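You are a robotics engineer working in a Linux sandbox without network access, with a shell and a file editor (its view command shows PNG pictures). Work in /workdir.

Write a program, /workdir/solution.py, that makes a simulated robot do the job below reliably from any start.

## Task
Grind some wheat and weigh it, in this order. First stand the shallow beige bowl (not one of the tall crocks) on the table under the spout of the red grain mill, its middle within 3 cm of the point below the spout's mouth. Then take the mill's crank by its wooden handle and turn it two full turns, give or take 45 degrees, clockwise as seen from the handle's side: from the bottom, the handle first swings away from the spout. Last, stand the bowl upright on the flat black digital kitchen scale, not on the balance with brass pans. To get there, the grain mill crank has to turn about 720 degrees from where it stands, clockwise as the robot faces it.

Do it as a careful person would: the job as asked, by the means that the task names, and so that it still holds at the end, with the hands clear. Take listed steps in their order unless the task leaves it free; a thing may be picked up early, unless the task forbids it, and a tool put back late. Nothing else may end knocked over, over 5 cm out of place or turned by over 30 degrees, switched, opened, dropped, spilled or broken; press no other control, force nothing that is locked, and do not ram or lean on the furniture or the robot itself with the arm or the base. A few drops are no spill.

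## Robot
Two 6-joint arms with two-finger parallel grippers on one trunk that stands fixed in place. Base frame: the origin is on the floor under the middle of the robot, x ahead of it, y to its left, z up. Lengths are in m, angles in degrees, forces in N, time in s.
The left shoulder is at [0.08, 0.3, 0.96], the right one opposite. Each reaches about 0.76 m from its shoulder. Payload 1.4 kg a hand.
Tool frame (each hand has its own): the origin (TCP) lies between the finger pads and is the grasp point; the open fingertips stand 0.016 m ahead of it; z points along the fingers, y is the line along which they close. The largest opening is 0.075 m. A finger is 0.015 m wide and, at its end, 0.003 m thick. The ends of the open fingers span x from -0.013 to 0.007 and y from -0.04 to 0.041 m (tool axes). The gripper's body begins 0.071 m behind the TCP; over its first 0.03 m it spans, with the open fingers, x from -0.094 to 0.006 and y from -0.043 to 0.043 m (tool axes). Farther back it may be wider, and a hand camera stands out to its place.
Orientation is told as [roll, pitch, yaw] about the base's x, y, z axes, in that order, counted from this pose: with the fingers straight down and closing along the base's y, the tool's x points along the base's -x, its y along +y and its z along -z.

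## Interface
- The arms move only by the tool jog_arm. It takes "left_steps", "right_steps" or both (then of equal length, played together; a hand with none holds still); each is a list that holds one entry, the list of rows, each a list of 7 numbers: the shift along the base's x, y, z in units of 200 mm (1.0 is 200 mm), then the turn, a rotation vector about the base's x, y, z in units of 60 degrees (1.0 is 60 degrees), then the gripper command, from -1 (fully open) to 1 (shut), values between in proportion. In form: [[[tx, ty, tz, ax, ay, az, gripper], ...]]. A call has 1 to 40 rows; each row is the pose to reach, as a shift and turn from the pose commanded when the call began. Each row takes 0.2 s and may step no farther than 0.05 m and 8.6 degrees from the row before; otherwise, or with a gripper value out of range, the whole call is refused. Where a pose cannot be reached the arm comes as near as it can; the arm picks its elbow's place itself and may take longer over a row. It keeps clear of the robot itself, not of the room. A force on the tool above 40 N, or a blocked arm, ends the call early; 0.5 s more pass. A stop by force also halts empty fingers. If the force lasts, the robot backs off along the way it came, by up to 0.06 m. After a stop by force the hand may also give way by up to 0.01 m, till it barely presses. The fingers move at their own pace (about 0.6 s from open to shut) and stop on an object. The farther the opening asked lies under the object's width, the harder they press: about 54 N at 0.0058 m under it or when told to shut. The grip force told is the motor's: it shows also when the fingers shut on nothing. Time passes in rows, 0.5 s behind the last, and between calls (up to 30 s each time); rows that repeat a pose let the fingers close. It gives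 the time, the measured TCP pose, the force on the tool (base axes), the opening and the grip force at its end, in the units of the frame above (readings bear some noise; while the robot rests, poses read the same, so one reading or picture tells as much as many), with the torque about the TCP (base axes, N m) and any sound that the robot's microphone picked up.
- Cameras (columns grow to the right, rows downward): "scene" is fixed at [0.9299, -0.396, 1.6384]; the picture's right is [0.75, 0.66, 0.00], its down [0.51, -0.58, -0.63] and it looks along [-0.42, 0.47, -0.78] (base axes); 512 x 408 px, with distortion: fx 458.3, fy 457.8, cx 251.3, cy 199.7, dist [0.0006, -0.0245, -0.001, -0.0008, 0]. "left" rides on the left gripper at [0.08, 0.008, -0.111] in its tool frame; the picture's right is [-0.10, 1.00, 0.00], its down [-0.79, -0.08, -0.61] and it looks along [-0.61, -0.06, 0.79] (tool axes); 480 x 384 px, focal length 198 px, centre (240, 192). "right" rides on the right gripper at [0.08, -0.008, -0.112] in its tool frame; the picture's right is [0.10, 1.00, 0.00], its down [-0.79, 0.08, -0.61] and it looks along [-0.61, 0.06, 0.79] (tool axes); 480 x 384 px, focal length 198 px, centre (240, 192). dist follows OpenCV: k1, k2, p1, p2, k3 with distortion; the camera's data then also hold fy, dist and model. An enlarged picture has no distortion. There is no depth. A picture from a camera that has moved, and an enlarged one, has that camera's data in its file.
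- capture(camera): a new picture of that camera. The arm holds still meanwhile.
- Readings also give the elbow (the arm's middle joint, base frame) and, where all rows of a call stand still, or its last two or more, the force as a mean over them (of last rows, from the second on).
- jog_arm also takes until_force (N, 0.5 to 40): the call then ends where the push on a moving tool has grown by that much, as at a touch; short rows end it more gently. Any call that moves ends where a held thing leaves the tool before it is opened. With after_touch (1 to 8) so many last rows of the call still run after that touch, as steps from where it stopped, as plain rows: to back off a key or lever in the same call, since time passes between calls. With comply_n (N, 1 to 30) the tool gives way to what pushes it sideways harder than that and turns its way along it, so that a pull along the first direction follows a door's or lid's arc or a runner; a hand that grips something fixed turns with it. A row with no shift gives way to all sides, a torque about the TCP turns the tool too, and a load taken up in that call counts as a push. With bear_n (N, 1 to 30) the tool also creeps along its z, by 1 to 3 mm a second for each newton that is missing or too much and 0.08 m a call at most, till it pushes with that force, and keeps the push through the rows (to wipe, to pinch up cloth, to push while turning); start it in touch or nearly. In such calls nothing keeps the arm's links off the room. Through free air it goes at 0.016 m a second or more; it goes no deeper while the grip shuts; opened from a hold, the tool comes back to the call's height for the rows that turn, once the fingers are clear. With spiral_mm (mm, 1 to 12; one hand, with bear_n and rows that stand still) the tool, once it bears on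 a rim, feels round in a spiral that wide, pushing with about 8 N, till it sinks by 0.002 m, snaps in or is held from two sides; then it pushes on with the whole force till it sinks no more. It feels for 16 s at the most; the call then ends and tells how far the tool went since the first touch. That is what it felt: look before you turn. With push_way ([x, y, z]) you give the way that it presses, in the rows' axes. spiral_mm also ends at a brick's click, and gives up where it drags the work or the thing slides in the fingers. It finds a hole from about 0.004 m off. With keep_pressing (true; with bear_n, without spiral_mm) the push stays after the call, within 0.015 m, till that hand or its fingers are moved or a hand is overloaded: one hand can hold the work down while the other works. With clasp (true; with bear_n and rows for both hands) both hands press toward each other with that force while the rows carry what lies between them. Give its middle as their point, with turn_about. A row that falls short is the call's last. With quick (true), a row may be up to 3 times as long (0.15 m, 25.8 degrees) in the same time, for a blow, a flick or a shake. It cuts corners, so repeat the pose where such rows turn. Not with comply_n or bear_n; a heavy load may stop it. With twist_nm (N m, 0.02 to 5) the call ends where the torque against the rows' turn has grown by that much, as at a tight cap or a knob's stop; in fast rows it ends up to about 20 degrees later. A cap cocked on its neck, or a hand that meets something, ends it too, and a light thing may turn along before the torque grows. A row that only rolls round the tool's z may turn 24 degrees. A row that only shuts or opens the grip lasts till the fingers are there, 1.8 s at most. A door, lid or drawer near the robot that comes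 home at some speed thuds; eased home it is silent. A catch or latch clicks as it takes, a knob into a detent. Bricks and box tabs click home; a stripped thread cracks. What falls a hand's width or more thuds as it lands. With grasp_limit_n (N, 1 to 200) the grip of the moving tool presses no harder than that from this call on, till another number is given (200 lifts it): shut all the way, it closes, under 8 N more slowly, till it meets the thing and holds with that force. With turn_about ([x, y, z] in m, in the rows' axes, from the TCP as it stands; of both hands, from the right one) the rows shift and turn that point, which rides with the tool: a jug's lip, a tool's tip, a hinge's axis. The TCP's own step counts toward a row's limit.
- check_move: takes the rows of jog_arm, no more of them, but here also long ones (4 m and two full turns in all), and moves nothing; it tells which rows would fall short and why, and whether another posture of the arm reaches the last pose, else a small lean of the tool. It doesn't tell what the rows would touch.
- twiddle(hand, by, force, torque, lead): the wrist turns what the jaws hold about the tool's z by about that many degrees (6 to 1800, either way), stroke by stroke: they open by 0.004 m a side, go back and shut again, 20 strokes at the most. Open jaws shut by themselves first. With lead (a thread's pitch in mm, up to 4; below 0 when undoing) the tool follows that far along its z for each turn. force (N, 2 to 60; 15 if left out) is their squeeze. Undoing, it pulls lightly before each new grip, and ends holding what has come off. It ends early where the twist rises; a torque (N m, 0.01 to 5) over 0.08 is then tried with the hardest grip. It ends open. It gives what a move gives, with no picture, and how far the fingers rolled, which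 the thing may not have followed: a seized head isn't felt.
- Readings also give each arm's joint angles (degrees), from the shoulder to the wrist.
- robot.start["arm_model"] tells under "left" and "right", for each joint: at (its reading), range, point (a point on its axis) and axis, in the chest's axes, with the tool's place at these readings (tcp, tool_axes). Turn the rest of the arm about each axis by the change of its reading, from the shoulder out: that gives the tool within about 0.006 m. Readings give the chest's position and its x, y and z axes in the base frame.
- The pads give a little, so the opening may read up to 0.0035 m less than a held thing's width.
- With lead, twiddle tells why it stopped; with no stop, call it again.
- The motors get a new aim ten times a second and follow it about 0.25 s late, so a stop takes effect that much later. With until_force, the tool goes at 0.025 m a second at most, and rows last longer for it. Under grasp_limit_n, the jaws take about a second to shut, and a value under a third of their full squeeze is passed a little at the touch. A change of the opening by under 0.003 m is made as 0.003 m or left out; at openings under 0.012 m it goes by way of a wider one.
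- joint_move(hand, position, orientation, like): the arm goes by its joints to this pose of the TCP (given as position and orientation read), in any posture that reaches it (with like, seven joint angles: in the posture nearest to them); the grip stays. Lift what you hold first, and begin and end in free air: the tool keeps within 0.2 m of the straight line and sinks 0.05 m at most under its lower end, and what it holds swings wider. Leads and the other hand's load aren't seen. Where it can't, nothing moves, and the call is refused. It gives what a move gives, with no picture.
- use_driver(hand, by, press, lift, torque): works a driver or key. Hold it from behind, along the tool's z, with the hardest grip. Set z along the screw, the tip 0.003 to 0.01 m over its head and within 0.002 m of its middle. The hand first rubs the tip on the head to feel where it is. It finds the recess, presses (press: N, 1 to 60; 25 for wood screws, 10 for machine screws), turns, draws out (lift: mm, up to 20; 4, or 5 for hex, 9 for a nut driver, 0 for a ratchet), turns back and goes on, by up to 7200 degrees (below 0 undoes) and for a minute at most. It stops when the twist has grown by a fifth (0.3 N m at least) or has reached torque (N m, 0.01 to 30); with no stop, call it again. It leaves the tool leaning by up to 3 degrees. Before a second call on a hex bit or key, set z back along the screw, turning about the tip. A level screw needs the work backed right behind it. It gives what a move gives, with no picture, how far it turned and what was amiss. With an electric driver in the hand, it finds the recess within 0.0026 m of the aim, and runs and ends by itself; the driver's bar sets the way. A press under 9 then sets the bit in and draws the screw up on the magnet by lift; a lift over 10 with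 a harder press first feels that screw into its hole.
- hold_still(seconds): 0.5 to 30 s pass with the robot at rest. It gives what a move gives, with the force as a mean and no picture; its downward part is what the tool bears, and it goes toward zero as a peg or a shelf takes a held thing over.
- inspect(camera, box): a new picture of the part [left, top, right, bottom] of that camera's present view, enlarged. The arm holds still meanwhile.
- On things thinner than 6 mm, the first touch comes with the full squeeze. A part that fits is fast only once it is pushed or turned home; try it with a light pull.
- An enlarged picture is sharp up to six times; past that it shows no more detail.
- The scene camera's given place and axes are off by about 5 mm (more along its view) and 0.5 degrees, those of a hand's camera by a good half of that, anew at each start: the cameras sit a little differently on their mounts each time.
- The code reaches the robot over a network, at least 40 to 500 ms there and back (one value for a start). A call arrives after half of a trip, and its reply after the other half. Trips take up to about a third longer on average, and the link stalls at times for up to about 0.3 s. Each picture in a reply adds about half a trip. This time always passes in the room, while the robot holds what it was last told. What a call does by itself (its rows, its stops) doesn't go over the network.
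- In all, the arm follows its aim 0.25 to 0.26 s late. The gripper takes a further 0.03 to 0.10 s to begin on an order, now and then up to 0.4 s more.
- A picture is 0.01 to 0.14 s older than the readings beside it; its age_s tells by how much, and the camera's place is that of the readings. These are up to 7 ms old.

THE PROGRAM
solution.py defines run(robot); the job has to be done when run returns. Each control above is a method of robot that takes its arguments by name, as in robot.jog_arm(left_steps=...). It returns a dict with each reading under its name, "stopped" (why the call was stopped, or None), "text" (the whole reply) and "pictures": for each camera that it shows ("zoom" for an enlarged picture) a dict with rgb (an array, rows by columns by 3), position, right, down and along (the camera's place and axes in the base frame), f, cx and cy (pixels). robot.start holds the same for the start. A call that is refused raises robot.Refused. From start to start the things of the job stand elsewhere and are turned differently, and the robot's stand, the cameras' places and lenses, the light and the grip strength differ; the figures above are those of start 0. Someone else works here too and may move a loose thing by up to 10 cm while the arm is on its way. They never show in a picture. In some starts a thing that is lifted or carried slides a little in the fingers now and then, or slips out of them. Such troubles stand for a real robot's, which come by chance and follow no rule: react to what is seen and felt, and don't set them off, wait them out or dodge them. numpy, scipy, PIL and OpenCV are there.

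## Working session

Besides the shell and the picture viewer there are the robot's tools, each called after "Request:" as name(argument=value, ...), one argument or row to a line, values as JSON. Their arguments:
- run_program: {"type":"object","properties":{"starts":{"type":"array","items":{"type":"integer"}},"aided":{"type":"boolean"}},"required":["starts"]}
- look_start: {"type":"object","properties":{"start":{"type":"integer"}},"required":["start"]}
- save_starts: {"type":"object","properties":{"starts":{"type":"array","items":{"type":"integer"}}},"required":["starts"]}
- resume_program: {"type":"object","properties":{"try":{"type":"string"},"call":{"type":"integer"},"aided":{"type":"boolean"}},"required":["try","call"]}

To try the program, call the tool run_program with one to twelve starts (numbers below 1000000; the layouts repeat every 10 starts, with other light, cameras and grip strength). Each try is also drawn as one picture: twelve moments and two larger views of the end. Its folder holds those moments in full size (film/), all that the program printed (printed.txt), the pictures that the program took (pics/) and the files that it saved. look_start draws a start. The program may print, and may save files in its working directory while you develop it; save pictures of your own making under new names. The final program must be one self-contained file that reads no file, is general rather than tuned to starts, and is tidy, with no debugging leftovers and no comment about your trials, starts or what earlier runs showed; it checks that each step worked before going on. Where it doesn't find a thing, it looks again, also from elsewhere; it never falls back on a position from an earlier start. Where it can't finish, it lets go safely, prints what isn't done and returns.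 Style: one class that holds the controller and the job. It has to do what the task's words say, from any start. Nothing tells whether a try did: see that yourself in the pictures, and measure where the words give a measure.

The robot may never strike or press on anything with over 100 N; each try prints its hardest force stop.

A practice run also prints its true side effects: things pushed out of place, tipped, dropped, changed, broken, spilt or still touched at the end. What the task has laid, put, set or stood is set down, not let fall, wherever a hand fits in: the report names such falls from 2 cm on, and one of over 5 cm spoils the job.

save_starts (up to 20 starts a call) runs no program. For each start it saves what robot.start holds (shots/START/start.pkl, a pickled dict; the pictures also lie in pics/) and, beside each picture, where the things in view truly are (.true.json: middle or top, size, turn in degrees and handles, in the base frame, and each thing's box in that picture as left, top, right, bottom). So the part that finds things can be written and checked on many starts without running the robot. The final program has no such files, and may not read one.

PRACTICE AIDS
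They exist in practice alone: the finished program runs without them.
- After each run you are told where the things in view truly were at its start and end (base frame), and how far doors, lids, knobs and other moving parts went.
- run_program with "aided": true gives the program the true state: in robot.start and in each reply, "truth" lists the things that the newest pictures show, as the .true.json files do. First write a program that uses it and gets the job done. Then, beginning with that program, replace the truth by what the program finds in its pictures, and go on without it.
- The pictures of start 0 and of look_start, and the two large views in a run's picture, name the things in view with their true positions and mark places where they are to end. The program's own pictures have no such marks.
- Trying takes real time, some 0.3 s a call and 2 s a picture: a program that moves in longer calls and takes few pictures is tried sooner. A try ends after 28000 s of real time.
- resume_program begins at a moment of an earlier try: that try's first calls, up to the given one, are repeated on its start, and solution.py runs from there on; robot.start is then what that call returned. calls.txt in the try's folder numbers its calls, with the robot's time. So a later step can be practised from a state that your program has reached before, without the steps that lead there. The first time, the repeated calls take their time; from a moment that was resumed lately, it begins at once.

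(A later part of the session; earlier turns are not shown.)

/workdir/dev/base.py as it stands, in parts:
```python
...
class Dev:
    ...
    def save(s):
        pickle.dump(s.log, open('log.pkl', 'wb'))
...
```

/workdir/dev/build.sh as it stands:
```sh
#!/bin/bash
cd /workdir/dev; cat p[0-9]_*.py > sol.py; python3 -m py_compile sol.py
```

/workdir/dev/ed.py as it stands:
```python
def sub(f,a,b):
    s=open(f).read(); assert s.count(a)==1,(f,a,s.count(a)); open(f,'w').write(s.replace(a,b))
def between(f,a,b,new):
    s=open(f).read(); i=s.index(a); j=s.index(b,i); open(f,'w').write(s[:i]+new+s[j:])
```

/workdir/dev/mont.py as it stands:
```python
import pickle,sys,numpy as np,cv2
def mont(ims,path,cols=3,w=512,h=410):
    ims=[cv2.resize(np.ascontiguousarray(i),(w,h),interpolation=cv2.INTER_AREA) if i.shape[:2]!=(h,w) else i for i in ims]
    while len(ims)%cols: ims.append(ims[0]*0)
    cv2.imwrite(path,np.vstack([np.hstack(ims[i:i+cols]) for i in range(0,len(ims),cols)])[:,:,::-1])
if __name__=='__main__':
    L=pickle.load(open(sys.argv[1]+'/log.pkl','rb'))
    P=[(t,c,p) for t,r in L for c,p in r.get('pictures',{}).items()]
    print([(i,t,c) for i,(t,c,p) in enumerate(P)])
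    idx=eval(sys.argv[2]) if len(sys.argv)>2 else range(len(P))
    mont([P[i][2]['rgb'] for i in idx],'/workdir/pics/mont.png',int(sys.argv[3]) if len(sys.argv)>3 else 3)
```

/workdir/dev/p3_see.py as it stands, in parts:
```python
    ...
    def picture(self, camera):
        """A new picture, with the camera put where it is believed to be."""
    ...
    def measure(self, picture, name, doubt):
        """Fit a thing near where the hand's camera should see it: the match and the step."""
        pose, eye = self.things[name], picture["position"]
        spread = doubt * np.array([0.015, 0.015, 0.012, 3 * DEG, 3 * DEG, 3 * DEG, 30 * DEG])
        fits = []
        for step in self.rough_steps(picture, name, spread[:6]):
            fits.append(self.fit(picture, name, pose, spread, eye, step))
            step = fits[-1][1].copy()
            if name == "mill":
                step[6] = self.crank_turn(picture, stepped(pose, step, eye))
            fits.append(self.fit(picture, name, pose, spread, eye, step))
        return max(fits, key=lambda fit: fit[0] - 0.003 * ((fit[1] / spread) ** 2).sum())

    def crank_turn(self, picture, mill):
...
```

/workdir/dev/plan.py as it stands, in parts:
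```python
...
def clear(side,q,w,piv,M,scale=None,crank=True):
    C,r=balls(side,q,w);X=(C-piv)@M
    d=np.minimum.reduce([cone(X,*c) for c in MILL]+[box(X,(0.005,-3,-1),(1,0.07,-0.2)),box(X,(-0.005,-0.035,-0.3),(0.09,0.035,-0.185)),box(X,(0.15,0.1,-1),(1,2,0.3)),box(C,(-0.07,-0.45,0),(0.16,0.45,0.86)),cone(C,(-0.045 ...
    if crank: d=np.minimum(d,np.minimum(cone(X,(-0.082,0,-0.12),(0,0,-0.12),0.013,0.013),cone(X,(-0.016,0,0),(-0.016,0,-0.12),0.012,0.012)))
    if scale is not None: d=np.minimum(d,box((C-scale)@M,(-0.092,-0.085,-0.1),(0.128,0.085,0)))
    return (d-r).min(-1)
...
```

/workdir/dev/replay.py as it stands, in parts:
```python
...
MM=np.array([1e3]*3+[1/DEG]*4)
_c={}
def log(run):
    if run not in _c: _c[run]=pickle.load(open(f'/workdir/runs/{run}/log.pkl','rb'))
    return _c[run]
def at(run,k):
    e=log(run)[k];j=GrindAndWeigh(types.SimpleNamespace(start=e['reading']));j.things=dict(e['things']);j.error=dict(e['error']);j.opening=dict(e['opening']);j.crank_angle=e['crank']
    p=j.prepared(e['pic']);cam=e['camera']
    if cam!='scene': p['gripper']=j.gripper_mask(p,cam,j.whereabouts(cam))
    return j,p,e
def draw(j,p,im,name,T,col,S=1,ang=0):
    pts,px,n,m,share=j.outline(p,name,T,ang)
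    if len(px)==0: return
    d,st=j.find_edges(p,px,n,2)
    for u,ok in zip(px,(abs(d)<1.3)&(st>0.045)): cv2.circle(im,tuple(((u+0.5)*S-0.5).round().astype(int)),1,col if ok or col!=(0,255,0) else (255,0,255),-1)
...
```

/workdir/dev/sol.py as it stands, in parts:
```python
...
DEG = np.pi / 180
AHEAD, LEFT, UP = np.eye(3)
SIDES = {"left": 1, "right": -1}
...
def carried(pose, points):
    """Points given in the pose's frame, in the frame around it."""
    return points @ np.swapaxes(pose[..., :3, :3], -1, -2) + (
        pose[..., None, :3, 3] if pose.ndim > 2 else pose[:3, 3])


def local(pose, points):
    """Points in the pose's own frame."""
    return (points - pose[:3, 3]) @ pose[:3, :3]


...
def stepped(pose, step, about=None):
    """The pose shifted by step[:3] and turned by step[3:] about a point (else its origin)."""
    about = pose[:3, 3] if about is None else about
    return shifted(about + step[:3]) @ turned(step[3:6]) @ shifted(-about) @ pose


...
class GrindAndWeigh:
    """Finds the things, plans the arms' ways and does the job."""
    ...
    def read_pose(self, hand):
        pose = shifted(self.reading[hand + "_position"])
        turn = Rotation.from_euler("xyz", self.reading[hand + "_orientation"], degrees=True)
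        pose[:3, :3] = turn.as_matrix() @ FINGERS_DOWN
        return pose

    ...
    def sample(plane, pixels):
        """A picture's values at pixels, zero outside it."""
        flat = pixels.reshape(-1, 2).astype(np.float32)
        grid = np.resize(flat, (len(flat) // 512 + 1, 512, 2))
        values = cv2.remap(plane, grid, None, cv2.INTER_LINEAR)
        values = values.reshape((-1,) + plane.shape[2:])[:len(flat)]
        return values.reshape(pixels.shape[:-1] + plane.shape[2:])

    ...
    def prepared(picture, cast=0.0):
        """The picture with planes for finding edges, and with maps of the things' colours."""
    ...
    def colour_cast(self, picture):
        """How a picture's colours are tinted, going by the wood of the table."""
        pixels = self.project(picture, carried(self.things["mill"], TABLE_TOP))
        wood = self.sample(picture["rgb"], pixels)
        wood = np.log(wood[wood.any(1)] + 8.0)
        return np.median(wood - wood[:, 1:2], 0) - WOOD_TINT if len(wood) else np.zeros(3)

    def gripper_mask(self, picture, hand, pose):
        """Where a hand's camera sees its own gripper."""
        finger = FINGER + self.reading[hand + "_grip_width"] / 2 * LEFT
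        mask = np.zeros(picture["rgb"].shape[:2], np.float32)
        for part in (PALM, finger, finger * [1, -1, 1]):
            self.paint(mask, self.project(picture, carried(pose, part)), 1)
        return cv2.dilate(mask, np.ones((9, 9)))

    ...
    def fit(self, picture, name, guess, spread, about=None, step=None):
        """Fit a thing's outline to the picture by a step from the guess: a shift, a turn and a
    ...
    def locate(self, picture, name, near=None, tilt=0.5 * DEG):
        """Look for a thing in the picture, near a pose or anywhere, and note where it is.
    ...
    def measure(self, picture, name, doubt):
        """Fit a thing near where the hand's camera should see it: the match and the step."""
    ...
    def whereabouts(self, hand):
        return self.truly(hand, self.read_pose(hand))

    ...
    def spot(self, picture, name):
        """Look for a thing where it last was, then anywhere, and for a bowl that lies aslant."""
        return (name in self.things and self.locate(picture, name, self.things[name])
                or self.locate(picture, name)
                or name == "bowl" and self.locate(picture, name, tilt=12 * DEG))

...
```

View /workdir/runs/050_start159/film.png

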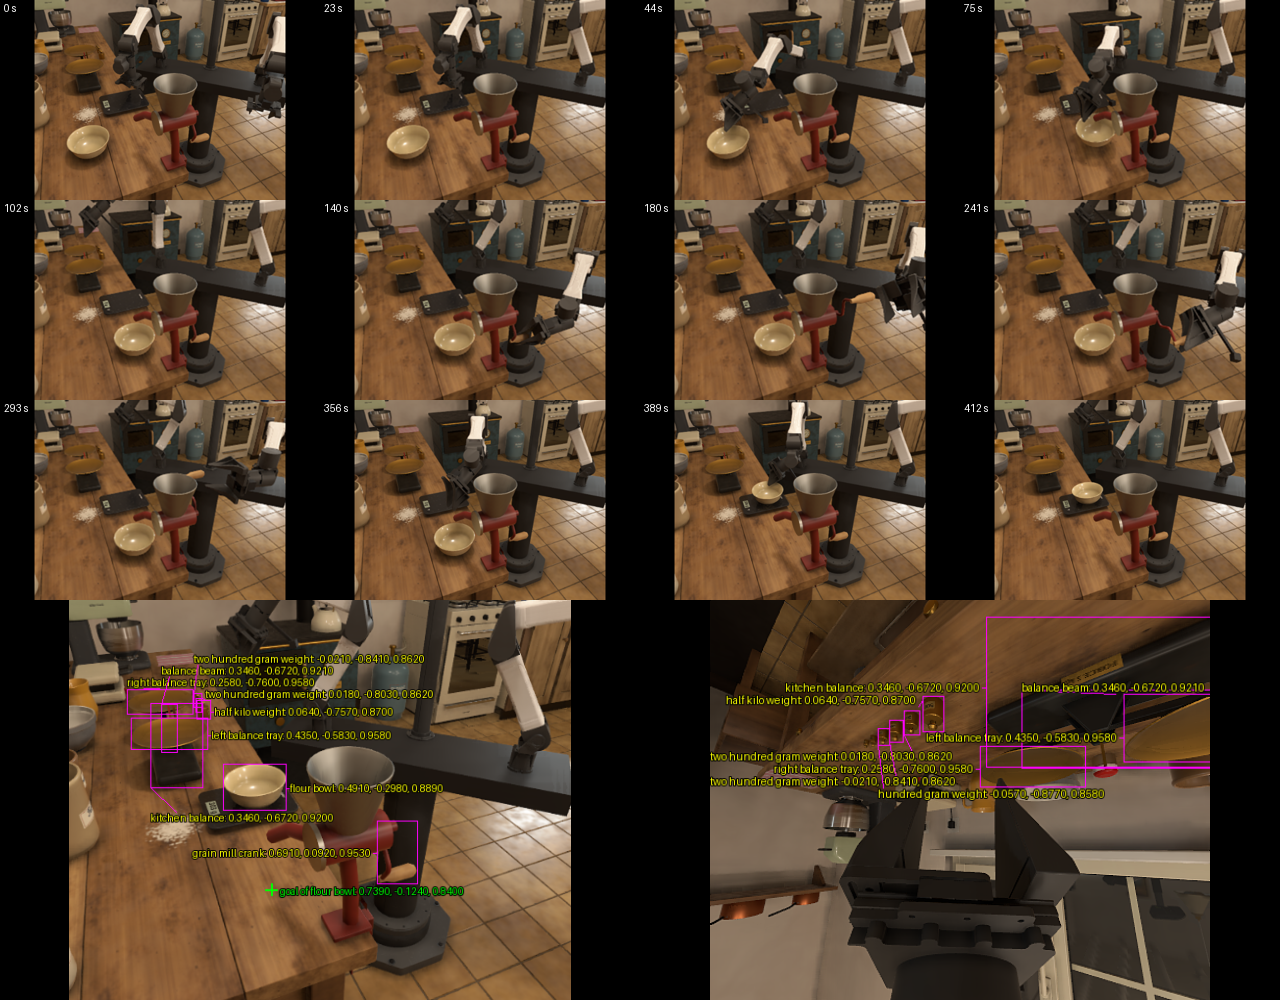

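View /workdir/runs/050_start158/film.png

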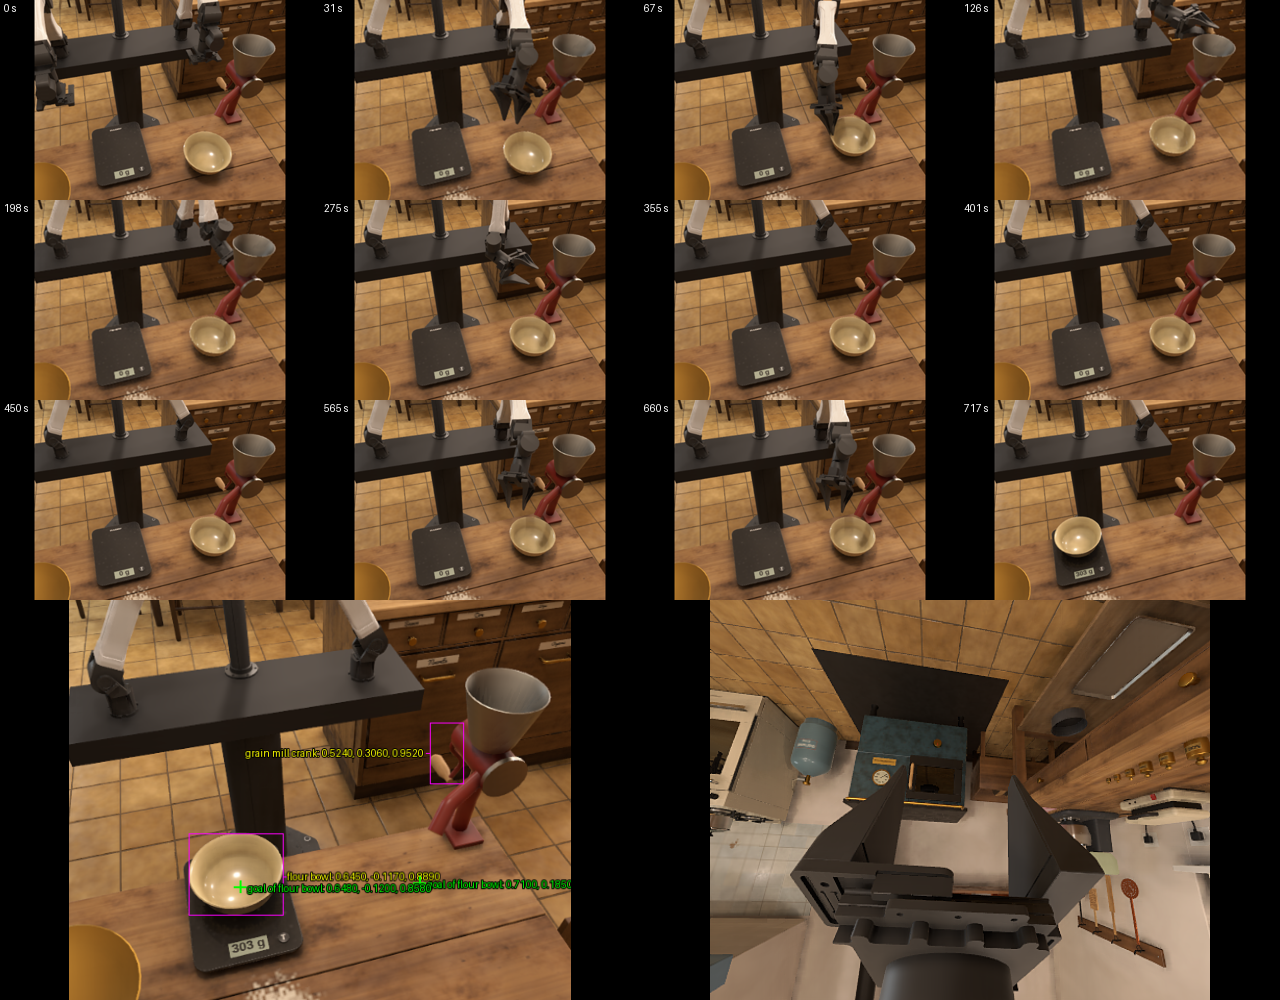

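```bash
cd /workdir/runs/050_start158; ls pics | grep png | tr '\n' ' '; echo; sed -n 118,150p calls.txt | cut -c1-220; cat ../../dev/replay.py | head -50
```

```text
000_left.png 000_right.png 000_scene.png 001_scene.png 002_scene.png 003_scene.png 015_scene.png 016_left.png 033_scene.png 042_scene.png 054_scene.png 061_scene.png 062_left.png 073_left.png 080_scene.png 081_left.png 092_left.png 096_scene.png 097_left.png 106_left.png 110_scene.png 111_left.png 121_left.png 128_scene.png 129_left.png 139_left.png 140_scene.png 145_scene.png 146_left.png 147_left.png 153_scene.png 159_scene.png 160_left.png 161_left.png 167_scene.png 174_scene.png 175_left.png 176_left.png 182_scene.png 189_scene.png 190_left.png 191_left.png 197_scene.png 202_scene.png 203_left.png 204_left.png 209_scene.png 214_scene.png 215_left.png 216_left.png 221_scene.png 226_scene.png 227_left.png 228_left.png 233_scene.png 238_scene.png 239_left.png 240_left.png 245_scene.png 251_scene.png 252_left.png 267_scene.png 270_scene.png 278_scene.png 
118 290.2 s capture
119 295.9 s jog_arm
120 301.3 s jog_arm
121 306.8 s jog_arm
122 311.2 s jog_arm
123 311.3 s capture
124 318.2 s jog_arm
125 323.6 s jog_arm
126 329.0 s jog_arm
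127 332.2 s jog_arm
128 332.3 s capture
129 332.5 s capture
130 333.2 s capture
131 339.3 s jog_arm
132 344.7 s jog_arm
133 350.1 s jog_arm
134 354.7 s jog_arm
135 354.8 s capture
136 361.8 s jog_arm
137 367.2 s jog_arm
138 372.6 s jog_arm
139 378.0 s jog_arm
140 378.9 s jog_arm
141 379.0 s capture
142 379.2 s capture
143 380.2 s capture
144 386.1 s jog_arm
145 391.5 s jog_arm
146 397.0 s jog_arm
147 400.6 s jog_arm
148 400.7 s capture
149 410.0 s jog_arm
150 415.4 s jog_arm
# rebuild the job's state at a logged picture
import sys,pickle,types,time
from sol import *
from mont import mont
np.set_printoptions(suppress=True,linewidth=200,precision=3)
MM=np.array([1e3]*3+[1/DEG]*4)
_c={}
def log(run):
    if run not in _c: _c[run]=pickle.load(open(f'/workdir/runs/{run}/log.pkl','rb'))
    return _c[run]
def at(run,k):
    e=log(run)[k];j=GrindAndWeigh(types.SimpleNamespace(start=e['reading']));j.things=dict(e['things']);j.error=dict(e['error']);j.opening=dict(e['opening']);j.crank_angle=e['crank']
    p=j.prepared(e['pic']);cam=e['camera']
    if cam!='scene': p['gripper']=j.gripper_mask(p,cam,j.whereabouts(cam))
    return j,p,e
def draw(j,p,im,name,T,col,S=1,ang=0):
    pts,px,n,m,share=j.outline(p,name,T,ang)
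    if len(px)==0: return
    d,st=j.find_edges(p,px,n,2)
    for u,ok in zip(px,(abs(d)<1.3)&(st>0.045)): cv2.circle(im,tuple(((u+0.5)*S-0.5).round().astype(int)),1,col if ok or col!=(0,255,0) else (255,0,255),-1)
def show(run,k,S=2,refit=False,name=None):
    j,p,e=at(run,k);im=cv2.resize(p['rgb'],None,fx=S,fy=S,interpolation=cv2.INTER_CUBIC)
    if 'gripper' in p: im[cv2.resize(cv2.morphologyEx(p['gripper'],cv2.MORPH_GRADIENT,np.ones((2,2))),None,fx=S,fy=S)>.5]=(255,255,0)
    if 'fit' in e or name:
        if refit: name=name or e['fit'][0];m,st=j.measure(p,name,float(__import__("os").environ["REFIT"]));print(run,k,name,round(m,2),(st*MM).round(1))
        else: name,m,st=e['fit']
        draw(j,p,im,name,j.things[name],(0,128,255),S,j.crank_angle);draw(j,p,im,name,stepped(j.things[name],st,p['position']),(0,255,0),S,j.crank_angle+st[6])
    for n,T in e.get('found',{}).items(): draw(j,p,im,n,T,(0,255,0),S,j.crank_angle)
    cv2.putText(im,f'{run} {k}',(5,25),0,.8,(255,255,255),2);return im
if __name__=='__main__':
    items=[(r,k) for r,ks in zip(sys.argv[1::2],sys.argv[2::2]) for k in eval(ks)]
    import os
    ims=[show(r,k,refit='REFIT' in os.environ) for r,k in items];n=2 if len(ims)<=4 else 3;w=900 if n==2 else 640
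    mont(ims,'../pics/mont.png',n,w,w*4//5)
```

```bash
cd /workdir/dev; python - <<'E'
from PIL import Image
r='/workdir/runs/050_start158/pics/'
fs=['016_left','146_left','160_left','175_left','190_left','203_left','215_left','239_left','252_left']
W=Image.new('RGB',(1440,1152))
for i,f in enumerate(fs): W.paste(Image.open(r+f+'.png').convert('RGB'),(i%3*480,i//3*384))
W.save('/workdir/pics/o6.png')
E
cat /workdir/runs/050_start158/pics/146_left.json; cat dev.sh; cat probe.py | head -80
```

```text
{"position": [0.5187, 0.2505, 0.9501], "right": [0.6454, 0.7046, 0.295], "down": [-0.2454, -0.1743, 0.9536], "along": [0.7234, -0.6878, 0.0604], "f": 197.9, "cx": 240.0, "cy": 192.0, "age_s": 0.097}#!/bin/bash
cd /workdir/dev; ./build.sh; cat sol.py wrap.py $1 > ../solution.py; python3 -m py_compile ../solution.py
import numpy as np
def run(robot):
    s=robot.start
    print({k:v for k,v in s.items() if k.startswith('right') or k in('t','stopped') or 'sound' in k or 'reach' in k})
    print(s.get('text','')[:600])
    r=robot.inspect(camera='scene',box=[300,120,460,250]);print([t for t in r.get('truth',[]) if t['name']=='flour bowl'])
    r=robot.capture(camera='right')
```

View /workdir/pics/o6.png

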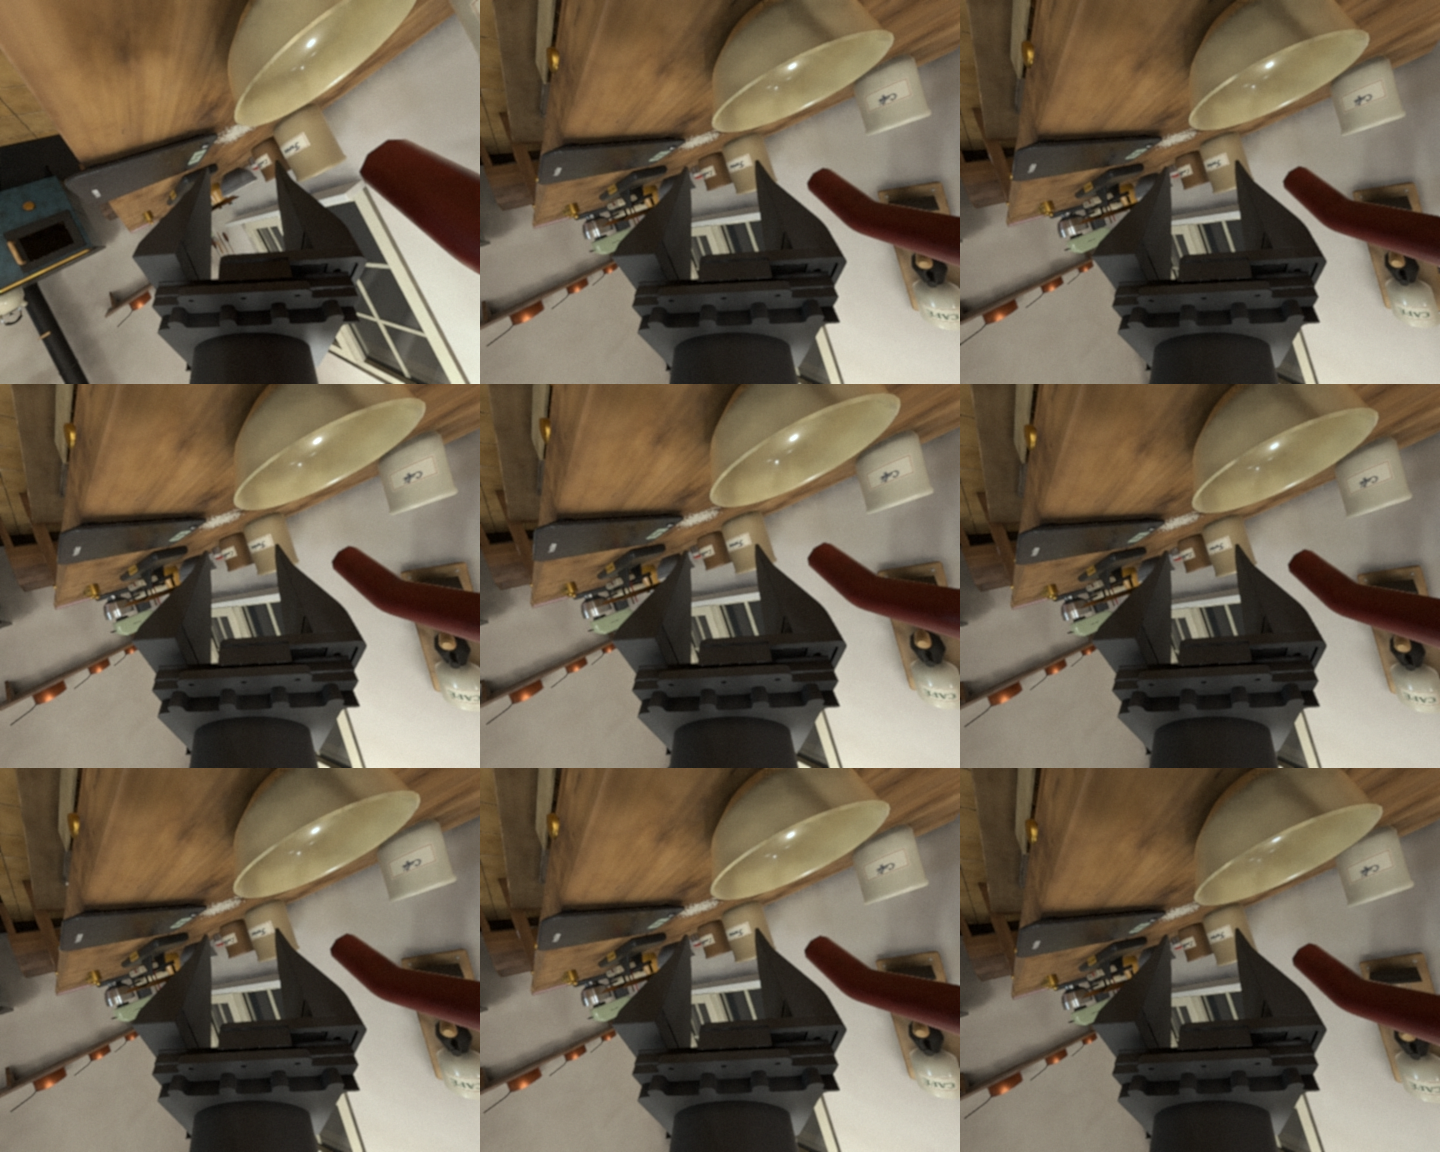

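```bash
cd /workdir/dev; export OMP_NUM_THREADS=1; cat > t54.py <<'E'
import sys,glob,json,pickle,types
from PIL import Image
from sol import *
from replay import draw,MM
np.set_printoptions(suppress=True,precision=3,linewidth=200)
def load(f):
    d=json.load(open(f[:-4]+'.json'))
    p={k:(np.array(v) if isinstance(v,list) else v) for k,v in d.items()};p['rgb']=np.array(Image.open(f).convert('RGB'));return p
run=sys.argv[1];lay=int(run[-1]);R=f'/workdir/runs/{run}/pics/'
st=pickle.load(open(f'/workdir/shots/{lay}/start.pkl','rb'))
j=GrindAndWeigh(types.SimpleNamespace(start=st))
p0=load(R+'001_scene.png');j.locate(j.prepared(p0),'mill');j.scene_cast=j.colour_cast(p0)
# camera in the tool frame from the start
def campose(p):
    T=np.eye(4);T[:3,:3]=np.column_stack([p['right'],p['down'],p['along']]);T[:3,3]=p['position'];return T
hid=j.hidden;ims=[]
for f in sorted(glob.glob(R+'*.png')):
    n,cam=f.split('/')[-1][:-4].split('_')
    if cam=='scene':
        j.hidden=lambda p,pts,px: np.zeros(len(pts),bool)
        p=j.prepared(load(f),j.scene_cast);p['position']=p['position']+j.scene_shift;j.spot(p,'bowl');j.spot(p,'scale');continue
    if int(n) not in eval(sys.argv[2]): continue
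    mount=np.linalg.inv(j.read_pose(cam))@campose(st['pictures'][cam])
    p=j.prepared(load(f));read=campose(p)@np.linalg.inv(mount);p['hand']=cam
    j.reading=dict(st);j.reading[cam+'_grip_width']=.05
    p['gripper']=j.gripper_mask(p,cam,read)
    j.hidden=lambda p,pts,px: j.sample(p['gripper'],px)>0
    m,step=j.measure(p,'bowl',1.0);seen=stepped(j.things['bowl'],step,p['position']);true=j.things['bowl']@np.linalg.inv(seen)@read
    print(n,cam,'match',round(m,2),'step',(step*MM).round(1),'shift',(true-read)[:3,3]*1e3,round(np.linalg.norm((true-read)[:3,3])*1e3),'bowl',j.things['bowl'][:3,3])
    im=cv2.resize(p['rgb'],None,fx=2,fy=2,interpolation=cv2.INTER_CUBIC);draw(j,p,im,'bowl',j.things['bowl'],(0,128,255),2);draw(j,p,im,'bowl',seen,(0,255,0),2);ims.append(im[:400,300:960])
while len(ims)%2: ims.append(0*ims[0])
Image.fromarray(np.vstack([np.hstack(ims[k:k+2]) for k in range(0,min(len(ims),6),2)])).save('/workdir/pics/o6.png')
E
python t54.py 050_start158 '(16,146,160,175,190,203,215,227,239,252)'
```

```text
016 left match 0.67 step [-22.5  14.6   5.2   3.3  -3.1   0.3   0. ] shift [ 21.594 -15.377  -2.651] 27 bowl [0.776 0.139 0.84 ]
146 left match 0.55 step [-13.4   6.5 -13.2  -6.   -2.8   0.7   0. ] shift [12.617 -8.995 -3.086] 16 bowl [0.72 0.18 0.84]
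160 left match 0.84 step [-7.4  2.7 -5.9 -1.8 -0.3  0.1  0. ] shift [ 7.216 -3.335  2.324] 8 bowl [0.72 0.18 0.84]
175 left match 0.87 step [-7.6  4.7 -5.6 -1.9 -0.1  0.6  0. ] shift [ 6.621 -6.098  2.033] 9 bowl [0.72 0.18 0.84]
190 left match 0.89 step [-6.9  4.9 -5.9 -2.  -0.2  0.4  0. ] shift [ 6.29  -5.98   2.049] 9 bowl [0.72 0.18 0.84]
203 left match 0.84 step [-7.7  3.7 -5.6 -1.9 -0.2  0.6  0. ] shift [ 6.647 -5.244  2.031] 9 bowl [0.72 0.18 0.84]
215 left match 0.86 step [-7.3  4.8 -5.8 -1.9 -0.1  0.6  0. ] shift [ 6.339 -6.115  2.179] 9 bowl [0.72 0.18 0.84]
227 left match 0.82 step [-7.3  3.2 -6.  -1.9 -0.2  0.2  0. ] shift [ 7.009 -3.97   2.39 ] 8 bowl [0.72 0.18 0.84]
239 left match 0.83 step [-7.8  2.7 -6.  -1.9 -0.2  0.2  0. ] shift [ 7.419 -3.448  2.38 ] 9 bowl [0.72 0.18 0.84]
252 left match 0.82 step [-8.3  4.8 -4.8 -2.  -0.2  0.5  0. ] shift [ 7.483 -5.988  0.956] 10 bowl [0.72 0.18 0.84]
```

View /workdir/pics/o6.png

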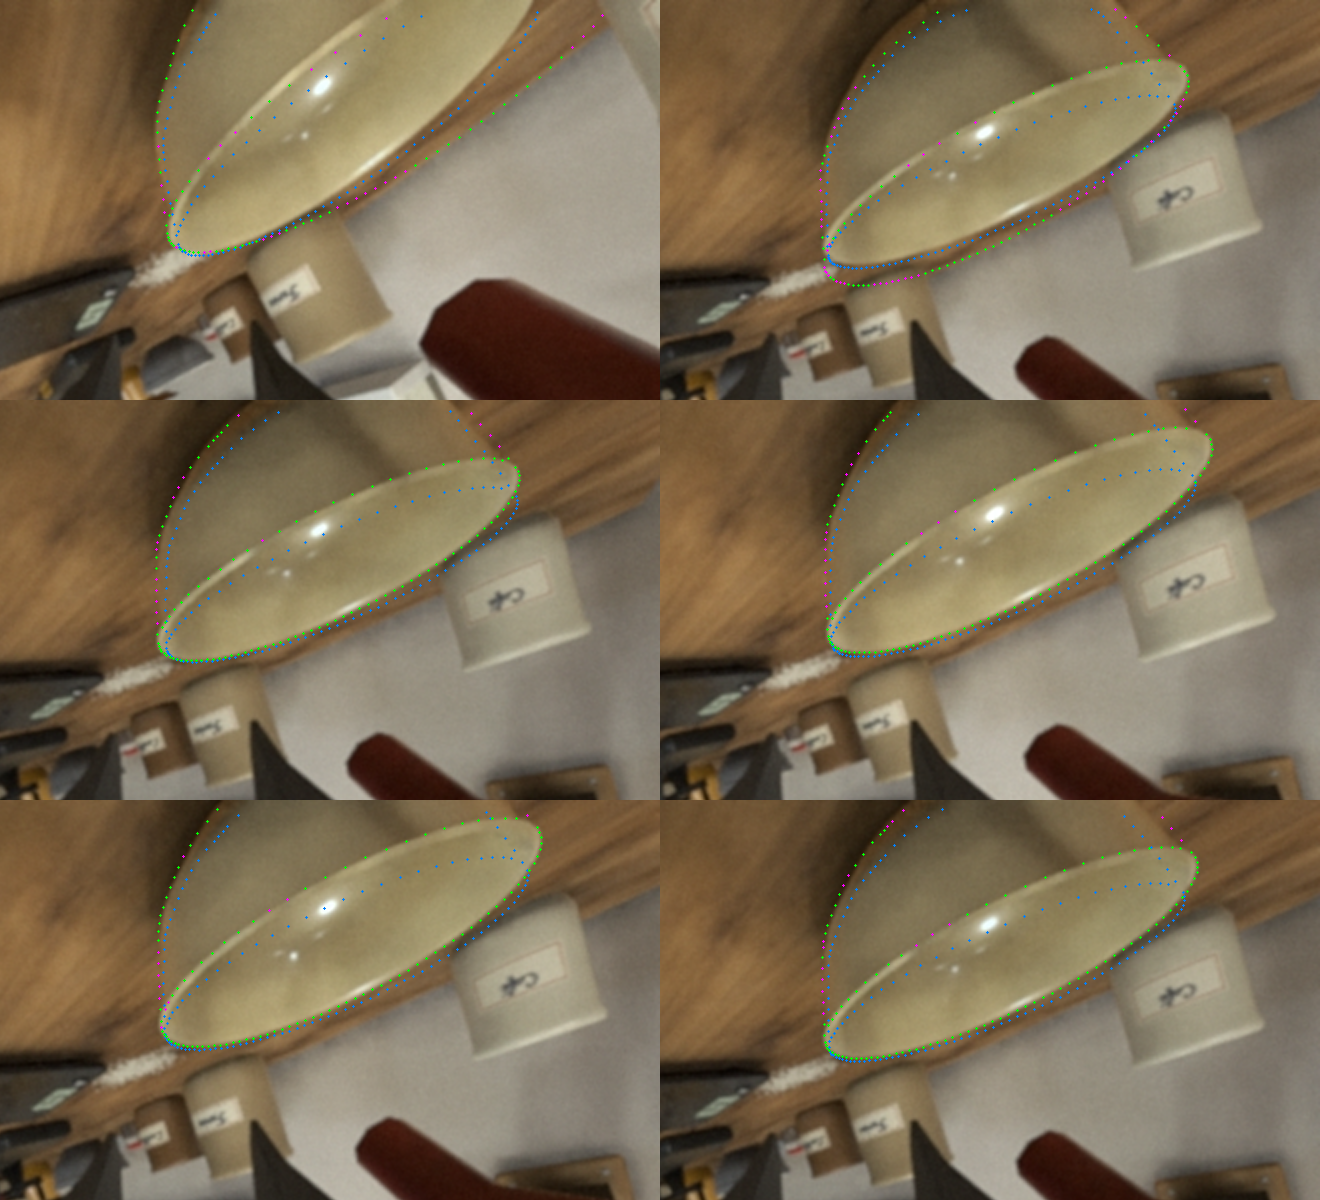

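```bash
cd /workdir/dev; export OMP_NUM_THREADS=1; ls ../runs | tr '\n' ' '; cat > handset.py <<'E'
# all hand pictures of the bowl from runs, with the state as rebuilt from the scene pictures
import sys,glob,json,pickle,types,os
from PIL import Image
from sol import *
def load(f):
    d=json.load(open(f[:-4]+'.json'))
    p={k:(np.array(v) if isinstance(v,list) else v) for k,v in d.items()};p['rgb']=np.array(Image.open(f).convert('RGB'));return p
def campose(p):
    T=np.eye(4);T[:3,:3]=np.column_stack([p['right'],p['down'],p['along']]);T[:3,3]=p['position'];return T
out=[]
for R in sorted(glob.glob('/workdir/runs/*_start1[0-5]?')):
    run=R.split('/')[-1];files=sorted(glob.glob(R+'/pics/*.png'))
    if not os.path.exists(R+'/pics/000_left.json'): continue
    st=pickle.load(open(f'/workdir/shots/{run[-1]}/start.pkl','rb'));j=GrindAndWeigh(types.SimpleNamespace(start=st))
    j.hidden=lambda p,pts,px: np.zeros(len(pts),bool);j.parked=set(SIDES)
    p0=load(R+'/pics/000_scene.png')
    if not j.locate(j.prepared(p0),'mill'): continue
    j.scene_cast=j.colour_cast(p0);pending=[];n0=len(out)
    def look(f):
        p=j.prepared(load(f),j.scene_cast);p['position']=p['position']+j.scene_shift;return j.spot(p,'bowl')
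    look(R+'/pics/000_scene.png')
    for k,f in enumerate(files):
        n,cam=f.split('/')[-1][:-4].split('_')
        if cam not in SIDES or n=='000': continue
        mount=np.linalg.inv(j.read_pose(cam))@campose(st['pictures'][cam]);p=load(f);read=campose(p)@np.linalg.inv(mount)
        t=local(j.things['mill'],read[:3,3])
        if t[0]<0 or read[2,3]>1.02 or not files[k-1].endswith('scene.png'): continue
        if not look(files[k-1]) or np.linalg.norm(j.things['bowl'][:3,3]-read[:3,3])>0.22: continue
        out.append(dict(run=run,n=n,cam=cam,pic=p,read=read,things=dict(j.things)))
    print(run,len(out)-n0,flush=True)
pickle.dump(out,open('/tmp/hands.pkl','wb'));print(len(out))
E
timeout 575 python handset.py | tail -3
```

```text
002_start0 002_start11 002_start18 002_start3 002_start4 002_start5 003_start0 004_start0 008_start3 009_start5 010_start4 010_start9 011_start0 011_start2 011_start4 011_start5 012_start21 012_start22 012_start26 012_start27 012_start28 012_start29 013_start24 013_start28 013_start32 013_start39 014_start30 014_start34 014_start38 014_start41 014_start42 014_start49 015_start49 015_start52 015_start54 016_start51 016_start53 016_start55 016_start56 017_start100 017_start102 017_start104 017_start107 018_start104 019_start104 020_start104 021_start104 022_start104 023_start104 024_start12 025_start104 025_start14 025_start4 025_start44 025_start64 026_start24 026_start64 026_start74 027_start111 027_start113 027_start114 027_start115 027_start119 028_start110 028_start112 028_start116 028_start117 028_start118 029_start118 030_start118 031_start120 031_start124 031_start126 031_start128 031_start129 032_start124 033_start124 034_start124 035_start124 036_start104 036_start124 036_start129 036_start24 036_start64 037_start24 038_start24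 039_start24 040_start104 040_start124 040_start24 040_start4 040_start64 041_start119 041_start129 041_start14 041_start34 041_start44 041_start54 041_start74 041_start9 042_start130 042_start131 042_start132 042_start133 042_start134 042_start135 042_start136 042_start137 042_start138 042_start139 043_start120 043_start134 043_start136 043_start23 043_start69 043_start79 044_start140 044_start141 044_start142 044_start143 044_start144 044_start145 044_start146 044_start147 044_start148 044_start149 045_start143 045_start146 045_start149 050_start150 050_start151 050_start152 050_start153 050_start154 050_start155 050_start156 050_start157 050_start158 050_start159 050_start158 10
050_start159 2
152
```

```bash
cd /workdir/dev; export OMP_NUM_THREADS=1; cat > handref.py <<'E'
# reference fit for each hand picture: best of many restarts
import pickle,types
from sol import *
H=pickle.load(open('/tmp/hands.pkl','rb'));starts={l:pickle.load(open(f'/workdir/shots/{l}/start.pkl','rb')) for l in range(10)}
def setup(cls,h,pert=np.zeros(6)):
    st=dict(starts[int(h['run'][-1])]);st[h['cam']+'_grip_width']=.05
    j=cls(types.SimpleNamespace(start=st));j.things=dict(h['things']);p=j.prepared(h['pic']);p['hand']=h['cam']
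    ch=stepped(h['read'],pert)@np.linalg.inv(h['read'])
    p.update({n:ch[:3,:3]@p[n] for n in ('right','down','along')},position=carried(ch,p['position']))
    p['gripper']=j.gripper_mask(p,h['cam'],ch@h['read']);j.hidden=lambda p,pts,px: j.sample(p['gripper'],px)>0
    return j,p,ch@h['read']
def truepose(j,p,believed,step):
    return j.things['bowl']@np.linalg.inv(stepped(j.things['bowl'],step,p['position']))@believed
if __name__=='__main__':
    rng=np.random.default_rng(1);spread=np.array([0.015,0.015,0.012,3*DEG,3*DEG,3*DEG,30*DEG])
    for h in H:
        j,p,b=setup(GrindAndWeigh,h);best=j.measure(p,'bowl',1.0);first=best[0];pose=j.things['bowl']
        for k in range(24):
            s=(best[1] if k%2 else 0)+spread*rng.normal(size=7)*(.3 if k%2 else .5);s[6]=0
            f=j.fit(p,'bowl',pose,spread,p['position'],s)
            best=max(best,f,key=lambda f:f[0]-0.003*((f[1]/spread)**2).sum())
        h['ref']=truepose(j,p,b,best[1]);h['match']=best[0]
        print(h['run'],h['n'],round(first,2),round(best[0],2),flush=True)
    pickle.dump(H,open('/tmp/hands.pkl','wb'))
E
timeout 578 python handref.py > /tmp/ref.out; wc -l /tmp/ref.out; awk '$4<0.8 || $4-$3>0.06' /tmp/ref.out
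```

```text
152 /tmp/ref.out
027_start113 015 0.74 0.78
027_start115 019 0.76 0.78
036_start104 028 0.74 0.9
036_start129 024 0.68 0.77
036_start129 027 0.7 0.82
042_start136 019 0.77 0.77
044_start143 038 0.76 0.76
045_start143 028 0.77 0.77
050_start156 032 0.77 0.77
050_start158 016 0.66 0.89
050_start158 146 0.55 0.85
```

```bash
cd /workdir/dev; export OMP_NUM_THREADS=1; cat > t55.py <<'E'
import sys,time
from handref import *
class Zero(GrindAndWeigh):
    pass
def score(f,spread): return f[0]-0.003*((f[1]/spread)**2).sum()
class Restart(GrindAndWeigh):
    def measure(self,picture,name,doubt):
        best=super().measure(picture,name,doubt)
        pose,eye=self.things[name],picture['position']
        spread = doubt * np.array([0.015, 0.015, 0.012, 3 * DEG, 3 * DEG, 3 * DEG, 30 * DEG])
        for k in range(12):
            if best[0]>0.8: break
            s=best[1]*(k%2)+0.4*spread*self.random.normal(size=7);s[6]=best[1][6]
            best=max(best,self.fit(picture,name,pose,spread,eye,s),key=lambda f:score(f,spread))
        return best
import importlib.util
def mod(path):
    sp=importlib.util.spec_from_file_location('m',path);m=importlib.util.module_from_spec(sp);sp.loader.exec_module(m);return m.GrindAndWeigh
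for name in sys.argv[1].split(','):
    cls=mod(name) if name.endswith('.py') else globals()[name];rng=np.random.default_rng(5);t=time.time();rej=[];wrong=[];errs=[];n=0
    for h in H:
        for rep in range(eval(sys.argv[2])):
            pert=rng.normal(size=6)*np.r_[[.006]*3,[1.5*DEG]*3];j,p,b=setup(cls,h,pert);j.random=np.random.default_rng(n);n+=1
            m,s=j.measure(p,'bowl',1.0);T=truepose(j,p,b,s)
            tip=np.array([0,0,.06]);e=np.linalg.norm(carried(T,tip)-carried(h['ref'],tip))
            if m<.63: rej.append(h['run'][-3:]+'/'+h['n'])
            else:
                errs.append(e)
                if e>.008: wrong.append(f"{h['run'][-3:]}/{h['n']}:{m:.2f}/{h['match']:.2f}:{e*1e3:.0f}")
    print(name,n,'rejected',len(rej),rej,'\n wrong',len(wrong),wrong,'\n errs',(np.percentile(errs,[50,90,99])*1e3).round(1),f'{(time.time()-t)/n:.2f}s',flush=True)
E
timeout 578 python t55.py GrindAndWeigh,Restart '6 if h["run"]=="050_start158" else 1'
```

```text
GrindAndWeigh 202 rejected 9 ['158/146', '158/175', '158/203', '158/215', '158/227', '158/227', '158/239', '158/239', '158/239'] 
 wrong 9 ['104/018:0.90/0.91:17', '104/028:0.73/0.90:8', '151/185:0.83/0.87:10', '158/016:0.67/0.89:25', '158/016:0.67/0.89:24', '158/016:0.66/0.89:21', '158/016:0.64/0.89:22', '158/016:0.64/0.89:20', '158/016:0.67/0.89:19'] 
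 errs [ 1.4  4.  22. ] 0.49s
Restart 202 rejected 0 [] 
 wrong 4 ['104/018:0.90/0.91:17', '104/028:0.80/0.90:9', '151/185:0.83/0.87:10', '158/016:0.67/0.89:25'] 
 errs [ 1.3  3.7 10.1] 0.52s
```

```bash
cd /workdir/dev; export OMP_NUM_THREADS=1; cat > /tmp/e.py <<'E'
import sys; sys.path.insert(0,'/workdir/dev')
from ed import sub
f='/workdir/dev/p3_see.py'
sub(f,'''        """Fit a thing near where the hand's camera should see it: the match and the step."""
''','''        """Fit a thing near where the hand's camera should see it: the match and the step.

        A poor fit may have caught on an edge behind the thing, so it is begun again nearby."""
        def merit(fit):
            return fit[0] - 0.003 * ((fit[1] / spread) ** 2).sum()

''')
sub(f,'''        return max(fits, key=lambda fit: fit[0] - 0.003 * ((fit[1] / spread) ** 2).sum())
''','''        for attempt in range(24):
            match, step = max(fits, key=merit)
            if match > 0.82:
                break
            nearby = attempt % 2 * step[:6] + 0.4 * spread[:6] * self.random.normal(size=6)
            fits.append(self.fit(picture, name, pose, spread, eye, np.r_[nearby, step[6]]))
        return max(fits, key=merit)
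''')
E
python /tmp/e.py; ./build.sh; awk 'length>100' sol.py; timeout 570 python t55.py sol.py '8 if h["run"]=="050_start158" else 2'
```

```text
sol.py 364 rejected 0 [] 
 wrong 3 ['104/018:0.88/0.91:16', '104/018:0.91/0.91:17', '151/185:0.84/0.87:14'] 
 errs [1.4 3.5 7.2] 0.68s
```

```bash
cd /workdir/dev; export OMP_NUM_THREADS=1; cat > t56.py <<'E'
# logged hand-camera fits, old against new measure
import sys,glob,pickle,types,time,importlib.util
import numpy as np
import replay
from sol import *
def mod(path):
    sp=importlib.util.spec_from_file_location('m',path);m=importlib.util.module_from_spec(sp);sp.loader.exec_module(m);return m.GrindAndWeigh
old=mod('bak12/sol.py');ms=[];ts=[]
for f in sorted(glob.glob('/workdir/runs/*/log.pkl'),reverse=True)[:int(sys.argv[1])]:
    run=f.split('/')[-2]
    for k,e in enumerate(replay.log(run)):
        if not isinstance(e,dict) or 'fit' not in e or e['fit'][0]!='mill': continue
        j,p,e=replay.at(run,k);j.random=np.random.default_rng(0);m0,s0=old.measure(j,p,'mill',1.0)
        t=time.time();j.random=np.random.default_rng(0);m1,s1=j.measure(p,'mill',1.0);ts.append(time.time()-t);ms.append((m0,m1))
        hand=j.whereabouts(e['camera']);T=[j.things['mill']@np.linalg.inv(stepped(j.things['mill'],s,p['position']))@hand for s in (s0,s1)]
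        d=np.linalg.norm(carried(T[0],.07*UP)-carried(T[1],.07*UP))
        if d>.002 or m1-m0>.04: print(run,k,round(m0,2),round(m1,2),f'{d*1e3:.1f} mm',f'{(s1[6]-s0[6])/DEG:.1f} deg',flush=True)
    replay._c.clear()
print(len(ms),np.percentile(ms,[0,5,25,50,95],axis=0).round(2).T,np.percentile(ts,[50,95,100]).round(1))
E
timeout 570 python t56.py 12
```

```text
045_start149 22 0.74 0.79 2.9 mm -1.5 deg
28 [[0.74 0.79 0.81 0.82 0.87]
 [0.78 0.8  0.81 0.83 0.87]] [4.5 8.2 8.9]
```

```bash
cd /workdir/dev; export OMP_NUM_THREADS=1; sed -i 's/if match > 0.82:/if match > 0.78:/' p3_see.py; ./build.sh; cat > t57.py <<'E'
from handref import *
from replay import draw,MM
from PIL import Image
np.set_printoptions(suppress=True,precision=1,linewidth=200)
ims=[]
for h in H:
    if (h['run'][-3:],h['n']) in (('104','018'),('151','185')) :
        rng=np.random.default_rng(3);res=[]
        for k in range(8):
            pert=rng.normal(size=6)*np.r_[[.006]*3,[1.5*DEG]*3];j,p,b=setup(GrindAndWeigh,h,pert);j.random=np.random.default_rng(k)
            m,s=j.measure(p,'bowl',1.0);T=truepose(j,p,b,s);tip=np.array([0,0,.06]);e=carried(T,tip)-carried(h['ref'],tip);res.append((np.linalg.norm(e),m,s,j,p,e))
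        print(h['run'],h['n'],[(round(r[1],2),round(r[0]*1e3)) for r in res])
        if max(r[0] for r in res)>.008:
          for r in (min(res,key=lambda r:r[0]),max(res,key=lambda r:r[0])):
            _,m,s,j,p,e=r;print('   ',e*1e3);im=cv2.resize(p['rgb'],None,fx=1.5,fy=1.5,interpolation=cv2.INTER_CUBIC);draw(j,p,im,'bowl',stepped(j.things['bowl'],s,p['position']),(0,255,0),1.5);ims.append(im[:420])
Image.fromarray(np.vstack([np.hstack(ims[k:k+2]) for k in range(0,min(len(ims),6),2)])).save('/workdir/pics/o6.png')
E
python t57.py
```

```text
017_start104 018 [(np.float64(0.96), 2), (np.float64(0.93), 5), (np.float64(0.96), 0), (np.float64(0.93), 5), (np.float64(0.95), 2), (np.float64(0.91), 7), (np.float64(0.85), 52), (np.float64(0.93), 3)]
    [-0.  -0.1 -0. ]
    [-39.4  34.6  -0.7]
018_start104 018 [(np.float64(0.95), 2), (np.float64(0.95), 0), (np.float64(0.95), 0), (np.float64(0.94), 4), (np.float64(0.92), 7), (np.float64(0.91), 7), (np.float64(0.86), 52), (np.float64(0.81), 14)]
    [-0.  -0.1 -0. ]
    [-39.2  33.9  -0.7]
025_start104 018 [(np.float64(0.91), 14), (np.float64(0.89), 15), (np.float64(0.9), 15), (np.float64(0.89), 16), (np.float64(0.91), 14), (np.float64(0.91), 14), (np.float64(0.91), 14), (np.float64(0.9), 13)]
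    [-9.  9.  2.]
    [-10.2  11.5   2. ]
036_start104 018 [(np.float64(0.86), 3), (np.float64(0.85), 1), (np.float64(0.84), 0), (np.float64(0.84), 0), (np.float64(0.85), 2), (np.float64(0.85), 2), (np.float64(0.84), 1), (np.float64(0.86), 3)]
040_start104 018 [(np.float64(0.84), 3), (np.float64(0.83), 1), (np.float64(0.83), 0), (np.float64(0.83), 0), (np.float64(0.84), 2), (np.float64(0.84), 2), (np.float64(0.82), 1), (np.float64(0.84), 2)]
050_start151 185 [(np.float64(0.85), 12), (np.float64(0.83), 9), (np.float64(0.82), 11), (np.float64(0.85), 8), (np.float64(0.85), 12), (np.float64(0.85), 12), (np.float64(0.86), 11), (np.float64(0.86), 11)]
    [-7.4 -3.6  1. ]
    [-10.9  -5.1   1. ]
```

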